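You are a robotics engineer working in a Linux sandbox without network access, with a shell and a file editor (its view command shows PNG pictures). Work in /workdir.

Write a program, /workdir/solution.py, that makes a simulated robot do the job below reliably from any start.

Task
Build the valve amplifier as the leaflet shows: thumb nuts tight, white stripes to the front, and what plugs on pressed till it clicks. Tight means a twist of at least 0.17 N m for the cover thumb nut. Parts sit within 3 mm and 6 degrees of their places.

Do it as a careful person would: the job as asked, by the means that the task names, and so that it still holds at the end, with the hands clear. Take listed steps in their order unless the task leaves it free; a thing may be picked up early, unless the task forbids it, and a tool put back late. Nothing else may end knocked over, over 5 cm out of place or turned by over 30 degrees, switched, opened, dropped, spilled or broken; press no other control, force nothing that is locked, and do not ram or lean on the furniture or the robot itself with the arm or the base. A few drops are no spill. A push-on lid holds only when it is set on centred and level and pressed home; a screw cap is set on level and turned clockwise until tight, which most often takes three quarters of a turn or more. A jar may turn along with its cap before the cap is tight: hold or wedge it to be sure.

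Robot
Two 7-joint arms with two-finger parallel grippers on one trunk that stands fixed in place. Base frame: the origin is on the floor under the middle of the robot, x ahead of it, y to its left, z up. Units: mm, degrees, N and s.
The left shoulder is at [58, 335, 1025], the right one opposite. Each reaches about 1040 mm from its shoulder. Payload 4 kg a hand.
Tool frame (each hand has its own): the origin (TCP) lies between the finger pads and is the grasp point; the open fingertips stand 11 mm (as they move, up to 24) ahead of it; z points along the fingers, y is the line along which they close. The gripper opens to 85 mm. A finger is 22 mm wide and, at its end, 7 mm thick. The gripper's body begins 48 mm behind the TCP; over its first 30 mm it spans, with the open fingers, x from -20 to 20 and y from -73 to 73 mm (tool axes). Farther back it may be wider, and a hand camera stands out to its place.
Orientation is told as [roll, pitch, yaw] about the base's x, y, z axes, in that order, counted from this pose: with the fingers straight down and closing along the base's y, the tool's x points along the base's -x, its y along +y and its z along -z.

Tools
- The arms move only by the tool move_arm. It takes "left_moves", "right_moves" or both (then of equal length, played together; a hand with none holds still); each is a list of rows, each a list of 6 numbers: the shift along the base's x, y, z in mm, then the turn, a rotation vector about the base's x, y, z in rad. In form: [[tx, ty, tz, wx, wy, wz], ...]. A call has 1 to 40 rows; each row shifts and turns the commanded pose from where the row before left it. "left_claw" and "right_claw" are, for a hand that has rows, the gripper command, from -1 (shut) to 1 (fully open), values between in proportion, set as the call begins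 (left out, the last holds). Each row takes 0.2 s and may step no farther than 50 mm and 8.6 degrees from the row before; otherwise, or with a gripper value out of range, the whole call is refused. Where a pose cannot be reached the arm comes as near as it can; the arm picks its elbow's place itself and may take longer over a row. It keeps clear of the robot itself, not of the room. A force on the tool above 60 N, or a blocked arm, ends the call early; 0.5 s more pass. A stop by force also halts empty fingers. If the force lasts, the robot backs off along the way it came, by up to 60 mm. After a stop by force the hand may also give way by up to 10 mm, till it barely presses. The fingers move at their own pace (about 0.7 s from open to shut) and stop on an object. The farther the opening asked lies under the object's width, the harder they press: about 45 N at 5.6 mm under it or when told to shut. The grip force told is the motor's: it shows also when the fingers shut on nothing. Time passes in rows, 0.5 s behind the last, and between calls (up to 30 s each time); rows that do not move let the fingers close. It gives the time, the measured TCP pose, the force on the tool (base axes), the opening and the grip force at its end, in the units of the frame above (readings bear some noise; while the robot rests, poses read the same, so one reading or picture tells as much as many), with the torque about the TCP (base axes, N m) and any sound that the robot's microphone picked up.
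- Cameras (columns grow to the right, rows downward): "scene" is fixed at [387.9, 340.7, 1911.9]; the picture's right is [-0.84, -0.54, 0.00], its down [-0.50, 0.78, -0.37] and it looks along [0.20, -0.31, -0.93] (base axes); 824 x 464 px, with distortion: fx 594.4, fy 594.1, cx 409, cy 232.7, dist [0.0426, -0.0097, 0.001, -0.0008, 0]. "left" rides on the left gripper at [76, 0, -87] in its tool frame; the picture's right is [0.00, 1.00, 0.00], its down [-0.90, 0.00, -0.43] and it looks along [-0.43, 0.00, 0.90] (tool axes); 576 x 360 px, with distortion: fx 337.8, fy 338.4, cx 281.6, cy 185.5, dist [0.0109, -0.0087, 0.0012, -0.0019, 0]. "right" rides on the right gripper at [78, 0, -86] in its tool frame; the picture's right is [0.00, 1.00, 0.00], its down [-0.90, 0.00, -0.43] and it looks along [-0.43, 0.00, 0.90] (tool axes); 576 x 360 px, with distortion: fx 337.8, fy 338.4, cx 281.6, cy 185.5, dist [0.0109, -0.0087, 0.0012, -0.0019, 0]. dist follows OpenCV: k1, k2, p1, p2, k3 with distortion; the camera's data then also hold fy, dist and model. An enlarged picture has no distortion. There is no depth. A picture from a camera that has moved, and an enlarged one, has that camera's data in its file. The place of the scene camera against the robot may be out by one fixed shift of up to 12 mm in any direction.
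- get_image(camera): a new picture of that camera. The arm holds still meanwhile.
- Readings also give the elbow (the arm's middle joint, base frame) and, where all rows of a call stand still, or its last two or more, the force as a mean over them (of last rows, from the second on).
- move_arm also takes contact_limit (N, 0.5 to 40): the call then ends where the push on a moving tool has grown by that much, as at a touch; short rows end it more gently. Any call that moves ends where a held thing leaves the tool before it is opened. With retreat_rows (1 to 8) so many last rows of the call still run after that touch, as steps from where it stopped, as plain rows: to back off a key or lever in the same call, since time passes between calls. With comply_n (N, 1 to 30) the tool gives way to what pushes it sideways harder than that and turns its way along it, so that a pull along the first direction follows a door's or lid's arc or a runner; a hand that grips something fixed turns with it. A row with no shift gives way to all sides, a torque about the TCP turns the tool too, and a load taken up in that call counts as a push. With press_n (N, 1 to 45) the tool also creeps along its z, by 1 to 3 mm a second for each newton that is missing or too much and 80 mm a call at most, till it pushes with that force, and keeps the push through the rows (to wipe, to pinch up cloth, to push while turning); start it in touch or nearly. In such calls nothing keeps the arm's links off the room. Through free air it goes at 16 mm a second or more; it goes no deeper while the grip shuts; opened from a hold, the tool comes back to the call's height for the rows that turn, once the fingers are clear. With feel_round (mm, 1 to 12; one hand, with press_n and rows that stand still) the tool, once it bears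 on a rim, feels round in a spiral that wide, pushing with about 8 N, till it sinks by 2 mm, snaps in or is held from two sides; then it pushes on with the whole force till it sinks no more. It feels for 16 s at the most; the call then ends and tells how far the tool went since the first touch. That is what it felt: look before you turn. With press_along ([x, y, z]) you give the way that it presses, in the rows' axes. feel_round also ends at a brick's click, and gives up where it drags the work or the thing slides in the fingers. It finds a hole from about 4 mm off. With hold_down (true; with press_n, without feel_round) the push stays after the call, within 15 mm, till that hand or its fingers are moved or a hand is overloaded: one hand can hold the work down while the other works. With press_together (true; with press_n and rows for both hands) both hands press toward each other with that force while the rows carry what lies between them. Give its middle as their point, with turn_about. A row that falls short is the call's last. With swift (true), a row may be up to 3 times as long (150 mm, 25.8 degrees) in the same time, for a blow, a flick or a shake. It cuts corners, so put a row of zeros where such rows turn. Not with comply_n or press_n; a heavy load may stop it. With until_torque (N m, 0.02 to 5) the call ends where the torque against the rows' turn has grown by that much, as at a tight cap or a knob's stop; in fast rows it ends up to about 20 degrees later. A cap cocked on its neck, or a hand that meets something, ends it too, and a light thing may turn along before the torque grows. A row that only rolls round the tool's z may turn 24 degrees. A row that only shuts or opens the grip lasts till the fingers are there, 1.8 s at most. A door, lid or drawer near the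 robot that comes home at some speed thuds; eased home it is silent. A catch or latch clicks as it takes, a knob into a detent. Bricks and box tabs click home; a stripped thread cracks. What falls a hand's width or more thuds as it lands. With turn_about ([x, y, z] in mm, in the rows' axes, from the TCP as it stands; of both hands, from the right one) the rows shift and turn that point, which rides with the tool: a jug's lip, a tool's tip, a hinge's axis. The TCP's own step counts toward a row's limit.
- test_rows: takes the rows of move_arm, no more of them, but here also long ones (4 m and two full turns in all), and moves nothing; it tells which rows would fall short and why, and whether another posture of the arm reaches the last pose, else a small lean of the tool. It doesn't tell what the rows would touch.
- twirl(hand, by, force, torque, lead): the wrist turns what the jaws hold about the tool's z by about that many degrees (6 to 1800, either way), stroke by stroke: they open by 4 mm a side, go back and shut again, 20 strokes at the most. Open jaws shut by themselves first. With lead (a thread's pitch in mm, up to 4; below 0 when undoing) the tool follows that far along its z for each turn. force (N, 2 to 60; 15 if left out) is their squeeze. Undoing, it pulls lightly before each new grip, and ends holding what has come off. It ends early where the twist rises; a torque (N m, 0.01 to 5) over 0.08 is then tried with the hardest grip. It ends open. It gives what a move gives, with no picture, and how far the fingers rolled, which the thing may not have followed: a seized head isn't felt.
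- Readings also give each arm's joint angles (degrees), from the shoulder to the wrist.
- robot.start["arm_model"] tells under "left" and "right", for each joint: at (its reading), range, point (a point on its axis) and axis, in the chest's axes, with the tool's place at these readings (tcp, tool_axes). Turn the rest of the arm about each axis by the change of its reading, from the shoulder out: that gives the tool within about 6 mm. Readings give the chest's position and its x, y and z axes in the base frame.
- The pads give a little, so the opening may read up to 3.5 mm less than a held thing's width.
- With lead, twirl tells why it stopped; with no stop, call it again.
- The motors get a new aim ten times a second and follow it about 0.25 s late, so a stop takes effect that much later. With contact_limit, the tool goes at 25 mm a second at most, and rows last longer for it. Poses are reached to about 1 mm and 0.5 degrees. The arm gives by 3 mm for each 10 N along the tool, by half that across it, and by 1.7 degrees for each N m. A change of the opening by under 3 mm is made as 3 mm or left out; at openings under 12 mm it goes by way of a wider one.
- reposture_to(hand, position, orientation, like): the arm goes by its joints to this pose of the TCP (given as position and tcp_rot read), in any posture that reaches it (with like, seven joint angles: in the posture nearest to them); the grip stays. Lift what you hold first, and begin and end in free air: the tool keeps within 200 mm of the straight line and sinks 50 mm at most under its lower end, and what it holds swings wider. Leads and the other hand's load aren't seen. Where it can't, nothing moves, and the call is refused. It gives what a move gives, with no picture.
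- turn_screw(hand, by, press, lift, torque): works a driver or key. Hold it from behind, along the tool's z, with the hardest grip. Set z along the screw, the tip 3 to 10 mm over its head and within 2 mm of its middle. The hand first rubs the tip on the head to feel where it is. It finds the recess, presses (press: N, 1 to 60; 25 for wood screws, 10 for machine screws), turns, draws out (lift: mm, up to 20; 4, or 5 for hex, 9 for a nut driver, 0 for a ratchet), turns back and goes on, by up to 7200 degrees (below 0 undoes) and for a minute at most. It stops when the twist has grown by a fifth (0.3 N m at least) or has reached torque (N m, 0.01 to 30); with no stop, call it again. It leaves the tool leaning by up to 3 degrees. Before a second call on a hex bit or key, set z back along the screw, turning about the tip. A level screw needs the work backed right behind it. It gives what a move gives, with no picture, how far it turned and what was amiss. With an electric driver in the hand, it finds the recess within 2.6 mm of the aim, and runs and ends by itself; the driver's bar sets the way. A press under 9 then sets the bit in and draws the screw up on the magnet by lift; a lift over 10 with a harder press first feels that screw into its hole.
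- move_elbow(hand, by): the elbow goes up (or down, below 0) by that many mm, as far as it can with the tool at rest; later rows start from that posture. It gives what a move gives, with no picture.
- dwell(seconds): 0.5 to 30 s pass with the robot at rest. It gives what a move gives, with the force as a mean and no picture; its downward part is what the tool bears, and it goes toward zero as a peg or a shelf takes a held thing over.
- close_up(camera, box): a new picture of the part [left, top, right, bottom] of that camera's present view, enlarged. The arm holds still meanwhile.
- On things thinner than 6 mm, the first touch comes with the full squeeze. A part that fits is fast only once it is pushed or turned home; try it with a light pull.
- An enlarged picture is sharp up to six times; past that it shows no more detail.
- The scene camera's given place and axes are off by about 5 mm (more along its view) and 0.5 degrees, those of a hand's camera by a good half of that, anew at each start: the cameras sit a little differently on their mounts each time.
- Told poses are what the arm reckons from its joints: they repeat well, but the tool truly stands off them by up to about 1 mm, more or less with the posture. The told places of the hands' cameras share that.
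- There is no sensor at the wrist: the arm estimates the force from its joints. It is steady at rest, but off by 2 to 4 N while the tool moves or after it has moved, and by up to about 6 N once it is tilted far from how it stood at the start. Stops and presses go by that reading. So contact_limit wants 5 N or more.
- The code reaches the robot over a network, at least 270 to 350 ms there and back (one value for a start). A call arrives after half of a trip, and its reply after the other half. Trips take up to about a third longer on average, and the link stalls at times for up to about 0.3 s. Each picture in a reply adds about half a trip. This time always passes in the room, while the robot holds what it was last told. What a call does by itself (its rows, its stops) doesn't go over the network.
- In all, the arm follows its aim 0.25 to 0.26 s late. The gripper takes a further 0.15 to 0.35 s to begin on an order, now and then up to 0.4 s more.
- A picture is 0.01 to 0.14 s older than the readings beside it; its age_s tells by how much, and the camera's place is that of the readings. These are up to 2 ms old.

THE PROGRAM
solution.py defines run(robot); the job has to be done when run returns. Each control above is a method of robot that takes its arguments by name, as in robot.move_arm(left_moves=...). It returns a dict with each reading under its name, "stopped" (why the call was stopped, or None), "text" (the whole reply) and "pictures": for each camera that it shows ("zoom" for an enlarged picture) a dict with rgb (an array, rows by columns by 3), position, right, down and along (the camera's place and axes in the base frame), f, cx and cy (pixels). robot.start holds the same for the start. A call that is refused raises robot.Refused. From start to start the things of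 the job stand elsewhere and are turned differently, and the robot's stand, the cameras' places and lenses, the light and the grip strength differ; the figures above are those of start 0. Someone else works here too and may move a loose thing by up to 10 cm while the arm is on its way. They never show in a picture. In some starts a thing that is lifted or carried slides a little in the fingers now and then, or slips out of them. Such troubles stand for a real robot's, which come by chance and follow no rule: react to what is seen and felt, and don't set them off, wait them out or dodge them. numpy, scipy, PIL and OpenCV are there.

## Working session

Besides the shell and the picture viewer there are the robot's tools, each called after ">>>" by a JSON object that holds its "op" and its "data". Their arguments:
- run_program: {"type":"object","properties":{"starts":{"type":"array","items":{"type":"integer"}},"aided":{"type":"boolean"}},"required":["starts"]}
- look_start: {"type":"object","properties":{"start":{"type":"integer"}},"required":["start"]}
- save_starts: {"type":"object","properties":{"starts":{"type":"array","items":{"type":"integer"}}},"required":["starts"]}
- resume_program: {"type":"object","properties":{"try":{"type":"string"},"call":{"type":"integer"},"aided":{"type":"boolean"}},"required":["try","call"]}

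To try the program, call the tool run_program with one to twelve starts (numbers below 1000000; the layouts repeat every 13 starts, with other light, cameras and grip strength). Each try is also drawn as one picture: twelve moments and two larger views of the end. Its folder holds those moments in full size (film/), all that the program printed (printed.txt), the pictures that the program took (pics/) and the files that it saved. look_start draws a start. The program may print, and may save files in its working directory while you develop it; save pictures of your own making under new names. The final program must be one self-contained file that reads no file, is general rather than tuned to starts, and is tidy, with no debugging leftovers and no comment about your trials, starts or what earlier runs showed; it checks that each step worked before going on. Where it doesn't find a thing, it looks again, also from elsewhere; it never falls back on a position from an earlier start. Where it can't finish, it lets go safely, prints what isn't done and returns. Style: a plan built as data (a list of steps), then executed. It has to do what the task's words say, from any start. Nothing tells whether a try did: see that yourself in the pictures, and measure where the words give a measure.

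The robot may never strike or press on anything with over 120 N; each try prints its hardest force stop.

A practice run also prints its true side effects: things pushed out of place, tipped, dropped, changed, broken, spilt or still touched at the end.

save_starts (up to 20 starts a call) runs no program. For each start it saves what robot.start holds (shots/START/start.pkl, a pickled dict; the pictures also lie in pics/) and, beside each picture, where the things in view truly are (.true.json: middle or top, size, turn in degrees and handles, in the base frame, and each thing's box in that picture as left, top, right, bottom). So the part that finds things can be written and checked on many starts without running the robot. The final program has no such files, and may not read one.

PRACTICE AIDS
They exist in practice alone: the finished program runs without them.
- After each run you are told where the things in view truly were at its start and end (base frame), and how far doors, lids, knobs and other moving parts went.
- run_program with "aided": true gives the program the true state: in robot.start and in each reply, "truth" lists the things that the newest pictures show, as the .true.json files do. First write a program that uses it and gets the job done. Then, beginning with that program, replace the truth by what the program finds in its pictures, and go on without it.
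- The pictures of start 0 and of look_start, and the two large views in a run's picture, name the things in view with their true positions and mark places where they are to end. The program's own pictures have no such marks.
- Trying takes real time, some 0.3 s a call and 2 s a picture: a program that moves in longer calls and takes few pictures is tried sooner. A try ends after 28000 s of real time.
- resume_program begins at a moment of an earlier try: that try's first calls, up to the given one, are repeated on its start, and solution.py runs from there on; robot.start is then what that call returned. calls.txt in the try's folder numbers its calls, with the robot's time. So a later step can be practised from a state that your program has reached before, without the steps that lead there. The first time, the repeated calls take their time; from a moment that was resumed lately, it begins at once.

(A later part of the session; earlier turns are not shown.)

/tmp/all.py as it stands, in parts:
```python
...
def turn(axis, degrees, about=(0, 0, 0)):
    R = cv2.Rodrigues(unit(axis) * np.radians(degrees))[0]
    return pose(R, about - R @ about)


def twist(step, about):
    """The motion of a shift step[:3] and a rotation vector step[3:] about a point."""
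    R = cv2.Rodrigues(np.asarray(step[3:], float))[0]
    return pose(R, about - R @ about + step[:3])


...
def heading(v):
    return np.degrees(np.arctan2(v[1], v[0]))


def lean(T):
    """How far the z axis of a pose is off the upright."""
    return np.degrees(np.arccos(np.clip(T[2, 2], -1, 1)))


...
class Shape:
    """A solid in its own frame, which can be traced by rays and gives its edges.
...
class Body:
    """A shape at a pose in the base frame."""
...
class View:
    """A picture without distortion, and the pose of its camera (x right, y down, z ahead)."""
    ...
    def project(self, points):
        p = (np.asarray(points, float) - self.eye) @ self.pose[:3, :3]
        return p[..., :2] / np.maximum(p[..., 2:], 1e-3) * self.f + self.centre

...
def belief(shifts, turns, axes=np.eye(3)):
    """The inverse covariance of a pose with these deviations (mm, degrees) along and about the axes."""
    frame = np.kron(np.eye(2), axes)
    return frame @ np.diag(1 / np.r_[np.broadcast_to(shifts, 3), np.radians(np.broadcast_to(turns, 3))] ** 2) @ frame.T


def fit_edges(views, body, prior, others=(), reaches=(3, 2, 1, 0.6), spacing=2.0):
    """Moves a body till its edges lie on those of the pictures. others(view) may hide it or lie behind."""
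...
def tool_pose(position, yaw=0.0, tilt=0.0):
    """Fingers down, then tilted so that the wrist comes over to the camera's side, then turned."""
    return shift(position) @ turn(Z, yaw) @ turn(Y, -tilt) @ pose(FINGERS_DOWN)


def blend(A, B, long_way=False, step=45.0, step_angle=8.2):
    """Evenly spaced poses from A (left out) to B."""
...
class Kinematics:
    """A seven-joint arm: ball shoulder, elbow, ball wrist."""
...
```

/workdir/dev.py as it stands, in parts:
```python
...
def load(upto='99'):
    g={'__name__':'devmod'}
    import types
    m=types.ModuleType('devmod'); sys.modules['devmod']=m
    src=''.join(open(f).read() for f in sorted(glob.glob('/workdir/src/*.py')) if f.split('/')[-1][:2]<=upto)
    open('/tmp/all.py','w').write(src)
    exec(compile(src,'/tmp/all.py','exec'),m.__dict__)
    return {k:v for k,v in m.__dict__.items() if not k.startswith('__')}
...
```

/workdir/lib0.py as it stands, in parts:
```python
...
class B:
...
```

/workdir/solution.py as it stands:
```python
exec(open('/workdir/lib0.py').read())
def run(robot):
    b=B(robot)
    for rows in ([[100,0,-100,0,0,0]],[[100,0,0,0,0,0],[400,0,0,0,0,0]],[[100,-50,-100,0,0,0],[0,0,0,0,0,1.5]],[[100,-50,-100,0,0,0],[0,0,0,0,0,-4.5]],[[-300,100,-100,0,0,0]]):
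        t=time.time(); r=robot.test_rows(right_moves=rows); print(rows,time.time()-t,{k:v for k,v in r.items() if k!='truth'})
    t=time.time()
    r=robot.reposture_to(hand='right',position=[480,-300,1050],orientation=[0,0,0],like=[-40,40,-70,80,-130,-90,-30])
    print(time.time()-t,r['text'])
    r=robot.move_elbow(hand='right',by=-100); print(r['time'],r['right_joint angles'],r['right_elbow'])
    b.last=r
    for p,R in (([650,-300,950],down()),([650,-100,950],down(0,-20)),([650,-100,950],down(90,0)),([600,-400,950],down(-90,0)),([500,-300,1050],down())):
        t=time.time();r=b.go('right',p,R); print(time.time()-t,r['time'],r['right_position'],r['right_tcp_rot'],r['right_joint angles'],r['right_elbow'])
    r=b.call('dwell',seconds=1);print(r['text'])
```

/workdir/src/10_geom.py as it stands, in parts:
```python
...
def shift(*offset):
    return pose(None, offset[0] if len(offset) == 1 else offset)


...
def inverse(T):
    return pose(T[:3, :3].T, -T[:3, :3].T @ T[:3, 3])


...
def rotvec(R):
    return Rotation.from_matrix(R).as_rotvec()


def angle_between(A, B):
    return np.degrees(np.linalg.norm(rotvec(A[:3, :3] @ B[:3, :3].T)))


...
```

```bash
cd /workdir; cat > src/30_parts.py <<'EOF'


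# ---------------------------------------------------------------------------
# The kit. Each part has its origin in the face that it sits on, z up and its stripe toward -y.
# The chassis has its origin in the middle of its plate, and its front toward -y.
# ---------------------------------------------------------------------------

PLATE_HEIGHT = 50.0
MAT_THICKNESS = 11.0
SOCKET_HEIGHT = 12.0
RING_HEIGHT = 15.0
STUD_TOP = 61.0

FILTER_SOCKETS = [(-52, 62), (52, 62)]
RECTIFIER_SOCKETS = [(0, -12)]
POWER_SOCKETS = [(-122, -12), (-61, -12), (61, -12), (122, -12)]
DRIVER_SOCKETS = [(-122, -74), (122, -74)]
SOCKETS = FILTER_SOCKETS + RECTIFIER_SOCKETS + POWER_SOCKETS + DRIVER_SOCKETS
STUDS = [(-118, 62), (118, 62)]
FUSE_HOLDER = (0, 62)
SHAFTS = [(-58, -72), (0, -72), (58, -72)]

CHASSIS = Shape(
    lathes=[(c, (16.5, 0, "china side", 16.5, 12, "china", 10.3, 12, "groove", 0, 12)) for c in SOCKETS]
    + [(FUSE_HOLDER, (8.6, 0, "black", 8.6, 22.5, "iron", 4.7, 22.5, "hole", 0, 22.5))]
    + [(c, (3, 43.5, "steel", 3, 60, "steel", 2, STUD_TOP, "steel", 0, STUD_TOP)) for c in STUDS]
    + [(c, (5.7, 0, "steel", 5.7, 2, "steel", 2.9, 2, "steel", 2.9, 15.5, "steel", 2, 16.5, "steel", 0, 16.5))
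       for c in SHAFTS],
    boxes=[((-149.7, -104.7, -PLATE_HEIGHT), (149.7, 104.7, 0), "wall", "plate"),
           ((149.7, -106, -PLATE_HEIGHT), (162, 106, 0.3), "cheek", "cheek"),
           ((-162, -106, -PLATE_HEIGHT), (-149.7, 106, 0.3), "cheek", "cheek")]
    + [((x - 22.5, y - 22.5, 0), (x + 22.5, y + 22.5, 43.5), "iron", "iron") for x, y in STUDS],
    marks=[((x - 1, y - 15.7, 12), (x + 1, y - 11.7, 12.05), "mark") for x, y in SOCKETS])

SPIGOT = (0, -12, "black", 4, -12, "black", 4, -9.5, "glass", 9.5, -9.5, "glass", 9.5, 0)


def valve(paint, radius, height):
    dome = [(radius, height - 13), (0.84 * radius, height - 6.5), (0.5 * radius, height - 2), (0.1 * radius, height)]
    profile = (*SPIGOT, paint, 15.3, 0, paint, 15.3, 20, "glass", min(radius, 14), 20, "glass", radius, 30, "glass",
               *dome[0], "mirror", *dome[1], "mirror", *dome[2], "mirror", *dome[3], "mirror", 0, height)
    return Shape([((0, 0), profile)], marks=[((-2, -15.4, 1), (2, -15.3, 19.5), "stripe")])


RECTIFIER, POWER_VALVE, DRIVER = valve("black", 18, 91), valve("brown", 14, 77), valve("red", 13, 57)
CAPACITOR = Shape([((0, 0), (*SPIGOT, "black", 15.3, 0, "black", 15.3, 20, "blue", 14.9, 20.2, "blue", 14.9, 57,
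                             "blue", 13.3, 59, "blue", 12, 59, "lid", 0, 59))],
                  marks=[((-2, -15.4, 1), (2, -15.3, 55), "stripe")])
COVER = Shape([((0, 0), (4.5, 49.05, "hole", 0, 49.05))], [((-28.1, -28.1, 0), (28.1, 28.1, 49), "green", "green top")])
NUT = Shape([((0, 0), (0, 0, "hole", 3.3, 0, "brass", 7, 0, "brass side", 7, 5, "brass", 12, 5, "brass side", 12, 14,
                       "brass", 3.3, 14, "hole", 0, 14))])
FUSE = Shape([((0, 0), (0, -20, "steel", 3.2, -20, "steel", 3.2, 0, "orange", 9, 0, "orange", 9, 13,
                        "orange", 8, 14, "orange", 0, 14))])
KNOB = Shape([((0, 0), (0, 0, "hole", 4, 0, "black", 13, 0, "black", 13, 17.8, "black", 12, 18.8, "iron", 0, 18.8))],
             marks=[((-1.1, -13.1, 1.2), (1.1, -13, 17.8), "stripe"), ((-1.1, -12, 18.8), (1.1, -1.5, 18.85), "stripe")])
RING = Shape([((0, 0), (18, 0, "wood", 18, RING_HEIGHT, "wood top", 11, RING_HEIGHT, "wood", 11, 0))])
FUSE_STAND = Shape([((0, 0), (12, 0, "wood", 12, 22, "wood top", 4.5, 22, "hole", 0, 22))])


def fingertip(width):
    """How far the fingertips stand ahead of the TCP at this opening."""
    return np.sqrt(57.15 ** 2 - (width / 2 - 5.7) ** 2) - 32.6


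@functools.lru_cache(maxsize=None)
def gripper(width):
    """The hand and its wrist in the tool frame, at an opening in whole mm."""
    half, tip, shut = width / 2, fingertip(width), 1 - width / 85
    knuckle = np.array([half + 7, tip - 45])
    corner = np.array([half + 25, tip - 51])
    links = [((12.7, -77.6), knuckle, 19.5, 5), (knuckle, corner, 13.5, 2),
             (corner, (62 - 4 * shut, 26 * shut - 90), 13.5, 4), ((62 - 4 * shut, 26 * shut - 90), (40, -85), 8, 2)]
    side = [((-11, half, tip - 38), (11, half + 7, tip)), ((-7.5, half + 7, tip - 45), (7.5, half + 13, tip - 6))]
    for start, end, depth, count in links:
        side += [((-depth, y - 6, z - 6), (depth, y + 6, z + 6)) for y, z in np.linspace(start, end, count + 1)]
    boxes = side + [((low[0], -high[1], low[2]), (high[0], -low[1], high[2])) for low, high in side]
    boxes += [((-15, -20, -62), (15, 20, -49)), ((-15, -33, -74), (15, 33, -62)), ((-20, -43, -100), (20, 43, -74)),
              ((-53, -17, -121), (-28, 17, -83)), ((67, -13, -116), (99, 13, -83)), ((38, -6, -126), (70, 6, -103)),
              ((30, -49, -170), (79, 49, -136))]
    barrel = (0, -370, "finger", 62, -370, "finger", 62, -255, "finger", 38, -255, "finger", 38, -98, "finger", 0, -98)
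    return Shape([((0, 0), barrel)], [(low, high, "finger", "finger") for low, high in boxes])
EOF
sed -i '1i import functools' src/10_geom.py
cat > src/55_hand.py <<'EOF'


# ---------------------------------------------------------------------------
# One hand: its readings, its moves and its camera
# ---------------------------------------------------------------------------

class Trouble(Exception):
    """A step did not go as it should; it may be tried again."""


class Link:
    """The robot, with its newest readings."""

    def __init__(self, robot):
        self.robot, self.readings = robot, dict(robot.start)

    def call(self, name, **arguments):
        try:
            reply = getattr(self.robot, name)(**arguments)
        except self.robot.Refused as refusal:
            raise Trouble(f"{name} was refused: {refusal}") from refusal
        self.readings.update(reply)
        return reply

    def close_up(self, camera, lens, points, correction):
        """An enlarged picture that holds these points. lens is the camera's whole view from where it is now."""
        pixels = lens.project(points)
        middle = (pixels.min(0) + pixels.max(0)) / 2
        half = lens.size / 2 * np.clip((np.ptp(pixels, axis=0) / lens.size).max(), 1 / 6, 1)
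        middle = np.clip(middle, half, lens.size - half)
        box = np.round(np.r_[middle - half, middle + half]).astype(int).tolist()
        return View(self.call("close_up", camera=camera, box=box)["pictures"]["zoom"], correction)


class Hand:
    def __init__(self, link, name):
        self.link, self.name = link, name
        start = link.robot.start
        self.side = 1 if name == "left" else -1
        self.arm = Kinematics(start["arm_model"][name], pose(np.transpose(start["chest axes"]), start["chest position"]))
        self.lens = View(start["pictures"][name])
        self.told_mount = inverse(self.pose) @ self.lens.told
        self.correction = np.eye(4)  # from the camera's told pose to its true one

    def reading(self, what):
        return np.array(self.link.readings[f"{self.name}_{what}"], float)

    @property
    def pose(self):
        R = Rotation.from_euler("xyz", self.reading("tcp_rot"), degrees=True).as_matrix()
        return pose(R @ FINGERS_DOWN, self.reading("position"))

    @property
    def width(self):
        return float(self.reading("width"))

    @property
    def mount(self):
        return self.told_mount @ self.correction

    def body(self):
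        return Body(gripper(int(round(np.clip(self.width, 0, 85)))), self.pose)

    def follow(self, path, width=None, **options):
        """Moves through these poses, one a row; the fingers set out for the width as it begins."""
        poses = [self.pose, *path]
        rows = [np.r_[B[:3, 3] - A[:3, 3], rotvec(B[:3, :3] @ A[:3, :3].T)].tolist() for A, B in zip(poses, path)]
        if width is not None:
            options[f"{self.name}_claw"] = float(np.clip(width / 42.5 - 1, -1, 1))
        for first in range(0, len(rows), 40):
            reply = self.link.call("move_arm", **{f"{self.name}_moves": rows[first:first + 40]}, **options)
            if reply["stopped"]:
                break
        return reply

    def move(self, *goals, step=45.0, **options):
        """Moves in straight lines through the goals."""
        path = [T for A, B in zip((self.pose, *goals), goals) for T in blend(A, B, step=step)]
        return self.follow(path, **options)

    def grip(self, width):
        return self.follow([self.pose], width=width)

    def picture(self, points):
        self.lens.pose = self.pose @ self.mount
        return self.link.close_up(self.name, self.lens, points, self.correction)
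EOF
cat > build.sh <<'EOF'
#!/bin/bash
# build.sh [extra file]: concatenates src (and an experiment) into solution.py
cd /workdir; cat src/*.py $@ > solution.py; python3 -m py_compile solution.py && wc -l solution.py
EOF
chmod +x build.sh
cat > e1.py <<'EOF'
import pickle
def ball(X,r): return np.asarray(X,float)+np.vstack([np.eye(3),-np.eye(3)])*r
def run(robot):
    link=Link(robot); H={n:Hand(link,n) for n in ('left','right')}
    D=[]
    def look(tag,h,X,dist,yaw,tilt,r):
        T=tool_pose((0,0,0),yaw,tilt); c=T@h.mount
        T[:3,3]=np.asarray(X)-dist*c[:3,2]-c[:3,3]
        opts=[(h.arm.follow(h.reading('joint angles'),p)[1],p) for p in (blend(h.pose,T),blend(h.pose,T,True))]
        e,p=opts[0] if opts[0][0]>2 else opts[1]
        if e<2: print('skip',tag,h.name,yaw,tilt,[o[0] for o in opts]); return
        h.follow(p)
        rr=link.call('close_up',camera=h.name,box=r)
        D.append(dict(tag=tag,hand=h.name,pic=rr['pictures']['zoom'],pose=h.pose,joints=h.reading('joint angles')))
        print(tag,h.name,yaw,tilt,round(e),(h.pose[:3,3]-T[:3,3]).round(1),round(angle_between(h.pose,T),2),h.reading('joint angles'))
    def box(hf): return [int(281-hf*1.6),185-hf,int(281+hf*1.6),185+hf]
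    for n,o in (('right','left'),('left','right')):
        h=H[n]; H[o].move(tool_pose((380,H[o].side*520,1080)))
        s=h.side
        for X,dist,yaw,tilt in (([670,-20-s*-40,810],250,0,0),([680,-20,810],260,0,25),([660,-20+s*60,810],250,-60,0),([650,-20+s*60,810],250,-100,-15),([640,-20+s*60,810],250,-140,-20),([630,-20+s*70,810],230,-179,-25),([650,-20+s*60,810],230,-230,-20),([660,-20+s*60,810],250,-280,0)):
            look('chassis',h,X,dist,yaw,tilt,box(110))
        if n=='right':
            for yaw,tilt in ((-280,0),(-200,-20),(-90,0),(0,0)):
                look('knob',h,[539,-320,770],220,yaw,tilt,box(35))
                look('nut',h,[690,-303,770],220,yaw,tilt,box(35))
            look('fuse',h,[813,-491,759],220,0,10,box(40)); look('fuse',h,[813,-491,759],220,-40,35,box(40));look('stand',h,[665,-395,770],240,0,20,box(70));look('stand',h,[665,-395,770],240,-70,0,box(70))
        else:
            for yaw,tilt in ((-280,0),(-200,-15),(-90,0),(-30,0),(0,25)):
                look('cap',h,[575,335,800],260,yaw,tilt,box(60))
                look('driver',h,[575,195,800],260,yaw,tilt,box(60))
            look('power',h,[575,265,810],260,0,35,box(60));look('power',h,[575,265,810],260,-60,20,box(60));look('rect',h,[735,335,820],260,-60,30,box(70));look('rect',h,[735,335,820],260,0,10,box(70))
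    h=H['left']; T=h.pose
    for d in (0.2,0.2,0.5,-0.5,1,-1,2,-2,0,0):
        A=h.pose; h.move(shift(d,0,0)@A); print(d,(h.pose[:3,3]-A[:3,3]).round(1),(h.pose[:3,3]-T[:3,3]).round(1),h.reading('force'))
    pickle.dump(D,open('cal.pkl','wb'))
EOF
./build.sh e1.py
```

```text
693 solution.py
```

>>> {"op": "run_program", "data": {"starts": [1], "aided": true}}

```text
start 1: the program ran to its end; ended at 141 s after 83 calls; force stops 0; side effects: none; picture: runs/009_start1/film.png
truly, at the start (base frame, mm): amplifier chassis middle [700.0, -20.0, 816.0], turned -90.0 degrees; transformer cover middle [745.0, -277.0, 785.0], turned -58.0 degrees; transformer cover middle [784.0, -387.0, 785.0], turned -73.0 degrees; rectifier valve middle [735.0, 335.0, 815.0], turned -65.0 degrees; power valve middle [575.0, 265.0, 808.0], turned -120.0 degrees; power valve middle [655.0, 335.0, 808.0], turned -80.0 degrees; power valve middle [655.0, 195.0, 808.0], turned -50.0 degrees; power valve middle [735.0, 265.0, 808.0], turned -105.0 degrees; driver valve middle [575.0, 195.0, 798.0], turned -125.0 degrees; driver valve middle [655.0, 265.0, 798.0], turned -70.0 degrees; filter capacitor middle [735.0, 195.0, 799.0], turned -60.0 degrees; filter capacitor middle [575.0, 335.0, 799.0], turned -115.0 degrees; cover thumb nut middle [690.0, -235.0, 768.0], turned -90.0 degrees; cover thumb nut middle [690.0, -303.0, 768.0], turned -90.0 degrees; fuse carrier middle [813.0, -491.0, 759.0], turned 154.0 degrees; pointer knob middle [539.0, -320.0, 770.0], turned -92.0 degrees
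truly, at the end (base frame, mm): amplifier chassis middle [700.0, -20.0, 816.0], turned -90.0 degrees; transformer cover middle [745.0, -277.0, 785.0], turned -58.0 degrees; transformer cover middle [784.0, -387.0, 785.0], turned -73.0 degrees; rectifier valve middle [735.0, 335.0, 815.0], turned -65.0 degrees; power valve middle [575.0, 265.0, 808.0], turned -120.0 degrees; power valve middle [655.0, 335.0, 808.0], turned -80.0 degrees; power valve middle [655.0, 195.0, 808.0], turned -50.0 degrees; power valve middle [735.0, 265.0, 808.0], turned -105.0 degrees; driver valve middle [575.0, 195.0, 798.0], turned -125.0 degrees; driver valve middle [655.0, 265.0, 798.0], turned -70.0 degrees; filter capacitor middle [735.0, 195.0, 799.0], turned -60.0 degrees; filter capacitor middle [575.0, 335.0, 799.0], turned -115.0 degrees; cover thumb nut middle [690.0, -235.0, 768.0], turned -90.0 degrees; cover thumb nut middle [690.0, -303.0, 768.0], turned -90.0 degrees; fuse carrier middle [813.0, -491.0, 759.0], turned 154.0 degrees; pointer knob middle [539.0, -320.0, 770.0], turned -92.0 degrees
[  -0.5   29.8   11.9  104.6  -20.3   27.6 -153.6]
stand right -70 0 26 [-1.9 -0.1  0.5] 0.17 [-26.1  56.4 -54.9  63.4  43.8  79.7  88. ]
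chassis left 0 0 5 [-0.7 -0.7  0.6] 0.28 [ 15.2  62.  -55.5  35.9  46.9  95.2 135.8]
chassis left 0 25 32 [-0.5  2.5 -0.4] 0.35 [ 14.3  46.7 -50.9  81.7  63.8  62.4  99.2]
skip chassis left -60 0 [np.float64(-19.450152369265), -90.0]
skip chassis left -100 -15 [np.float64(-65.55022346460407), -90.0]
skip chassis left -140 -20 [np.float64(-81.71528370415075), -90.0]
skip chassis left -179 -25 [np.float64(-101.2463244860254), -90.0]
chassis left -230 -20 46 [-0.1 -0.6  1.2] 0.22 [ -0.3  44.4 -40.6  76.2  25.5  49.8   9.6]
chassis left -280 0 15 [-0.4 -0.  -1. ] 0.24 [ 20.7  63.  -41.3  26.6  36.4  96.4  62.1]
cap left -280 0 27 [ 0.6 -0.9  0.3] 0.22 [-23.8  41.1 -50.2  80.4  32.1  73.3  71.4]
driver left -280 0 42 [-0.9  0.6 -0.3] 0.25 [ -6.6  43.6 -48.8  75.2  32.5  75.1  57.7]
cap left -200 -15 43 [ 0.7 -0.  -0.6] 0.12 [-28.5  27.8 -35.1  96.4  14.9  46.6   9.5]
driver left -200 -15 42 [-0.4 -0.4  0.7] 0.22 [ -6.8  28.2 -30.6  94.1  18.9  47.4 -10.1]
cap left -90 0 44 [ 0.3  0.2 -0.2] 0.3 [ -5.4  32.7  -0.9  80.2   0.3  66.9 -85.6]
driver left -90 0 49 [-0.2 -0.2  1. ] 0.71 [   9.4   33.9   -2.9   77.9    2.3   68.4 -102.1]
cap left -30 0 34 [-0.4  0.2 -0.1] 0.51 [   5.8   28.6   13.7   87.8   -7.6   64.3 -140.8]
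driver left -30 0 17 [ 0.   0.3 -0.5] 0.44 [  20.5   30.6   11.2   84.3   -6.    66.  -158. ]
cap left 0 25 10 [ 0.  -0.2  0.8] 0.42 [  13.5   11.3   17.1  128.4  -15.8   16.1 -163.5]
skip driver left 0 25 [np.float64(-26.818441535632843), np.float64(-310.44002791277745)]
skip power left 0 35 [np.float64(-4.412410357908641), np.float64(-286.8908134389723)]
power left -60 20 15 [ 0.8 -0.3 -0.5] 0.5 [-21.3  25.4 -11.4  99.8 -18.1  50.3 -97.2]
rect left -60 30 49 [-0.   0.2 -0.4] 0.47 [-29.3  46.9 -13.   66.1 -22.8  64.5 -90.2]
rect left 0 10 4 [0.2 0.2 0.8] 0.32 [   7.8   38.5   16.1   69.   -11.5   64.  -171.6]
0.2 [0.  0.2 0.1] [0.  0.2 0.1] [-0.7  0.2  0.6]
0.2 [0. 0. 0.] [0.  0.2 0.1] [-0.6  0.2  0.7]
0.5 [ 0.6 -1.  -1.4] [ 0.6 -0.8 -1.3] [-1.  -0.2  1.2]
-0.5 [0.  0.1 0.1] [ 0.6 -0.7 -1.2] [-1.  -0.1  1.3]
1 [0.8 0.9 0.3] [ 1.4  0.2 -0.9] [-1.  -0.5  1.1]
-1 [-1.4 -0.2  0.1] [ 0.   0.  -0.8] [-0.8 -0.9  0. ]
2 [2.4 0.1 0.8] [2.4 0.1 0. ] [-0.6 -0.5  0.3]
-2 [-2.5 -0.1 -0.9] [-0.1  0.  -0.9] [-0.4  0.   0.8]
0 [ 0.5 -0.1  0.3] [ 0.4 -0.1 -0.6] [-0.5  0.1  1.1]
0 [0.  0.  0.1] [ 0.4 -0.1 -0.5] [-0.5  0.1  1.1]
```

```bash
cd /workdir
cat > t4.py <<'EOF'
from ba import *
D=pickle.load(open('runs/009_start1/cal.pkl','rb'))+[d for d in pickle.load(open('runs/007_start1/cal.pkl','rb')) if d['tag']=='chassis']
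mounts=pickle.load(open('data/mounts1.pkl','rb'))
ground=Body(Shape(boxes=[((520,-400,750),(850,380,761),'mat','mat')]),np.eye(4))
T0=shift(700,-20,811)@turn(Z,-90)
for h in ('left','right'):
    A=[];b=[];rec=[]
    for d in D:
        if d['tag']!='chassis' or d['hand']!=h: continue
        v=View(d['pic'],twist(mounts[h],np.zeros(3)))
        gp=Body(gripper(85),d['pose'] if not isinstance(d['pose'],tuple) else pose(d['pose'][1],d['pose'][0]))
        f=max([fit_edges([v],Body(CHASSIS,shift(dx,dy,0)@T0),belief(10,2),lambda v:[ground,gp],reaches=(4,3,2,1,.6),spacing=3) for dx,dy in ((0,0),(4,0),(-4,0),(0,4),(0,-4))],key=lambda f:f.support)
        # camera true pose if the chassis is at T0
        corr=inverse(v.told)@T0@inverse(f.pose)@v.pose
        print(h,round(f.support,2),'yaw',round(heading(-gp.pose[:3,0])),'tilt',round(lean(gp.pose@pose(FINGERS_DOWN))),np.array(d['joints']).round(0),'corr',corr[:3,3].round(2),np.degrees(rotvec(corr[:3,:3])).round(2),'chassis',(f.pose[:3,3]-T0[:3,3]).round(2))
EOF
python3 t4.py | cut -c1-200
```

```text
left 0.81 yaw 0 tilt 0 [ 15.  62. -56.  36.  47.  95. 136.] corr [2.3  3.43 3.11] [ 0.09  0.   -0.41] chassis [-0.46 -0.14 -0.72]
left 0.79 yaw 0 tilt 25 [ 14.  47. -51.  82.  64.  62.  99.] corr [2.47 3.14 4.07] [ 0.04  0.03 -0.41] chassis [-0.68 -0.4  -0.16]
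left 0.84 yaw 130 tilt 20 [ -0.  44. -41.  76.  26.  50.  10.] corr [0.34 2.46 3.03] [-0.27  0.17 -0.43] chassis [-0.41 -1.81 -0.45]
left 0.82 yaw 80 tilt 0 [ 21.  63. -41.  27.  36.  96.  62.] corr [1.43 2.69 3.59] [-0.2   0.08 -0.33] chassis [-0.75 -1.01 -0.36]
left 0.9 yaw 0 tilt 0 [ 31.  61. -45.   4.  43. 116. 146.] corr [2.89 2.8  2.93] [ 0.   -0.12 -0.41] chassis [ 0.04  0.   -0.82]
left 0.78 yaw 0 tilt 0 [ 25.  66. -45.  20.  41. 100. 142.] corr [2.73 3.02 3.61] [ 0.02 -0.13 -0.41] chassis [-0.49  0.04 -0.3 ]
left 0.82 yaw 0 tilt 0 [ 32.  72. -42.   1.  42. 107. 146.] corr [3.   3.25 3.19] [ 0.06 -0.18 -0.43] chassis [-0.33 -0.05 -0.61]
left 0.84 yaw 0 tilt 0 [ 12.  60. -46.  40.  38.  89. 141.] corr [2.07 3.73 3.29] [ 0.21  0.05 -0.42] chassis [-0.57 -0.06 -0.46]
left 0.75 yaw 0 tilt 4 [ 22.  69. -43.  10.  39. 107. 151.] corr [2.2  3.32 3.  ] [ 0.09  0.01 -0.41] chassis [-0.47  0.   -0.81]
left 0.83 yaw 0 tilt 25 [ 23.  38. -36.  84.  50.  57. 105.] corr [2.48 3.08 3.45] [ 0.08  0.04 -0.4 ] chassis [ 0.   -0.54 -0.31]
left 0.87 yaw -40 tilt 3 [ 16.  65. -76.  30.  67. 103. 175.] corr [2.44 2.08 3.06] [-0.13 -0.08 -0.41] chassis [ 0.11  0.16 -0.7 ]
left 0.88 yaw -41 tilt 3 [ 16.  68. -92.  28.  83. 108. 175.] corr [2.64 1.99 3.11] [-0.14 -0.07 -0.41] chassis [-0.05 -0.04 -0.64]
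left 0.88 yaw -42 tilt 3 [  17.   70. -102.   28.   92.  111.  175.] corr [2.61 2.27 3.06] [-0.13 -0.07 -0.42] chassis [-0.15  0.1  -0.78]
left 0.88 yaw -42 tilt 3 [  17.   70. -102.   28.   92.  110.  175.] corr [2.57 2.28 3.07] [-0.13 -0.07 -0.42] chassis [-0.12  0.12 -0.77]
left 0.85 yaw -1 tilt 2 [ 31.  69. -95.   1.  95. 110. 148.] corr [3.02 2.59 3.31] [-0.13 -0.13 -0.4 ] chassis [-0.58 -0.16 -0.69]
right 0.82 yaw 0 tilt 0 [ 14.  55. -36.  44.  29.  88. 142.] corr [2.33 2.11 1.09] [ 0.2  -0.01 -0.07] chassis [-0.5  -0.11 -1.17]
right 0.79 yaw 0 tilt 25 [ 21.  37. -28.  88.  46.  48. 111.] corr [1.62 1.88 1.77] [ 0.18  0.15 -0.04] chassis [-0.41 -0.13 -0.87]
right 0.8 yaw -60 tilt 0 [ 18.  54. -23.  41.  19.  87.  87.] corr [ 2.28 -0.3   1.67] [-0.29 -0.   -0.09] chassis [-0.2   0.38 -0.32]
right 0.89 yaw -100 tilt 15 [  6.  46. -23.  59.   4.  69.  58.] corr [1.93 0.13 1.29] [-0.19  0.07 -0.04] chassis [ 0.24  0.54 -0.52]
right 0.9 yaw -140 tilt 20 [ 13.  34. -11.  82.  -0.  46.  19.] corr [ 1.67 -0.26  1.11] [-0.18  0.14 -0.03] chassis [ 0.31  0.09 -0.52]
right 0.82 yaw -179 tilt 25 [ 40.  31.  15.  95.   7.  33. -33.] corr [0.6  1.64 1.02] [ 0.33  0.33 -0.06] chassis [ 0.32 -0.46 -0.93]
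right 0.84 yaw 130 tilt 20 [ 47.  50.  30.  58.  -3.  71. -76.] corr [0.81 1.17 0.61] [ 0.06  0.14 -0.11] chassis [-0.04 -1.17 -1.36]
right 0.83 yaw 80 tilt 0 [  31.   51.   30.   48.  -24.   86. -109.] corr [1.59 1.38 1.29] [ 0.    0.07 -0.08] chassis [-0.3  -0.83 -1.31]
right 0.89 yaw 0 tilt 0 [ 24.  55. -36.  20.  30. 109. 144.] corr [2.16 1.27 1.05] [ 0.07  0.03 -0.08] chassis [-0.38 -0.06 -1.25]
right 0.74 yaw 0 tilt 0 [ 19.  60. -35.  33.  30.  92. 143.] corr [2.33 1.26 1.67] [ 0.09 -0.03 -0.07] chassis [-0.52 -0.02 -0.64]
right 0.81 yaw 0 tilt 0 [ 10.  56. -36.  46.  29.  85. 146.] corr [2.48 2.01 1.36] [ 0.22 -0.09 -0.08] chassis [-0.47  0.03 -0.72]
right 0.81 yaw 0 tilt 1 [ 32.  73. -31.   3.  31. 105. 147.] corr [1.72 1.97 1.05] [ 0.23  0.12 -0.1 ] chassis [-0.6  -0.05 -1.2 ]
right 0.73 yaw 0 tilt 1 [ 32.  72. -31.   3.  31. 105. 147.] corr [1.58 1.36 0.85] [ 0.18  0.19 -0.07] chassis [-0.16 -0.2  -1.14]
right 0.81 yaw 0 tilt 25 [ 23.  32. -27.  90.  43.  50. 110.] corr [1.78 1.52 1.45] [ 0.14  0.1  -0.02] chassis [-0.03 -0.12 -0.91]
right 0.81 yaw 41 tilt 2 [ 10.  64. -77.  36.  65. 102. 175.] corr [2.24 1.04 1.56] [ 0.1  -0.   -0.02] chassis [-0.17 -0.13 -0.62]
right 0.84 yaw 42 tilt 2 [ 10.  67. -90.  35.  77. 106. 175.] corr [1.99 0.6  1.65] [ 0.06  0.04 -0.03] chassis [-0.08  0.   -0.44]
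right 0.84 yaw 43 tilt 3 [  11.   71. -106.   36.   93.  112.  175.] corr [2.04 0.51 1.7 ] [ 0.06  0.05 -0.04] chassis [ 0.05 -0.02 -0.34]
right 0.84 yaw 43 tilt 3 [  11.   71. -106.   36.   93.  112.  175.] corr [2.02 0.43 1.74] [ 0.05  0.05 -0.03] chassis [ 0.04 -0.03 -0.29]
right 0.84 yaw -32 tilt 1 [ 30.  69. -90.   2.  89. 110. 116.] corr [1.61 0.46 1.16] [ 0.01  0.07 -0.09] chassis [ 0.21  0.2  -0.9 ]
```

```bash
cd /workdir && ls && cat build.sh && wc -l src/*.py
```

```text
__pycache__
ba.py
build.sh
cview.py
data
dev.py
e1.py
gview.py
lib0.py
mont.py
pics
runs
shots
solution.py
src
start0
t1.py
t2.py
t3.py
t4.py
view
#!/bin/bash
# build.sh [extra file]: concatenates src (and an experiment) into solution.py
cd /workdir; cat src/*.py $@ > solution.py; python3 -m py_compile solution.py && wc -l solution.py
   75 src/10_geom.py
  162 src/20_shape.py
   81 src/30_parts.py
  156 src/40_view.py
   98 src/50_arm.py
   86 src/55_hand.py
  658 total
```

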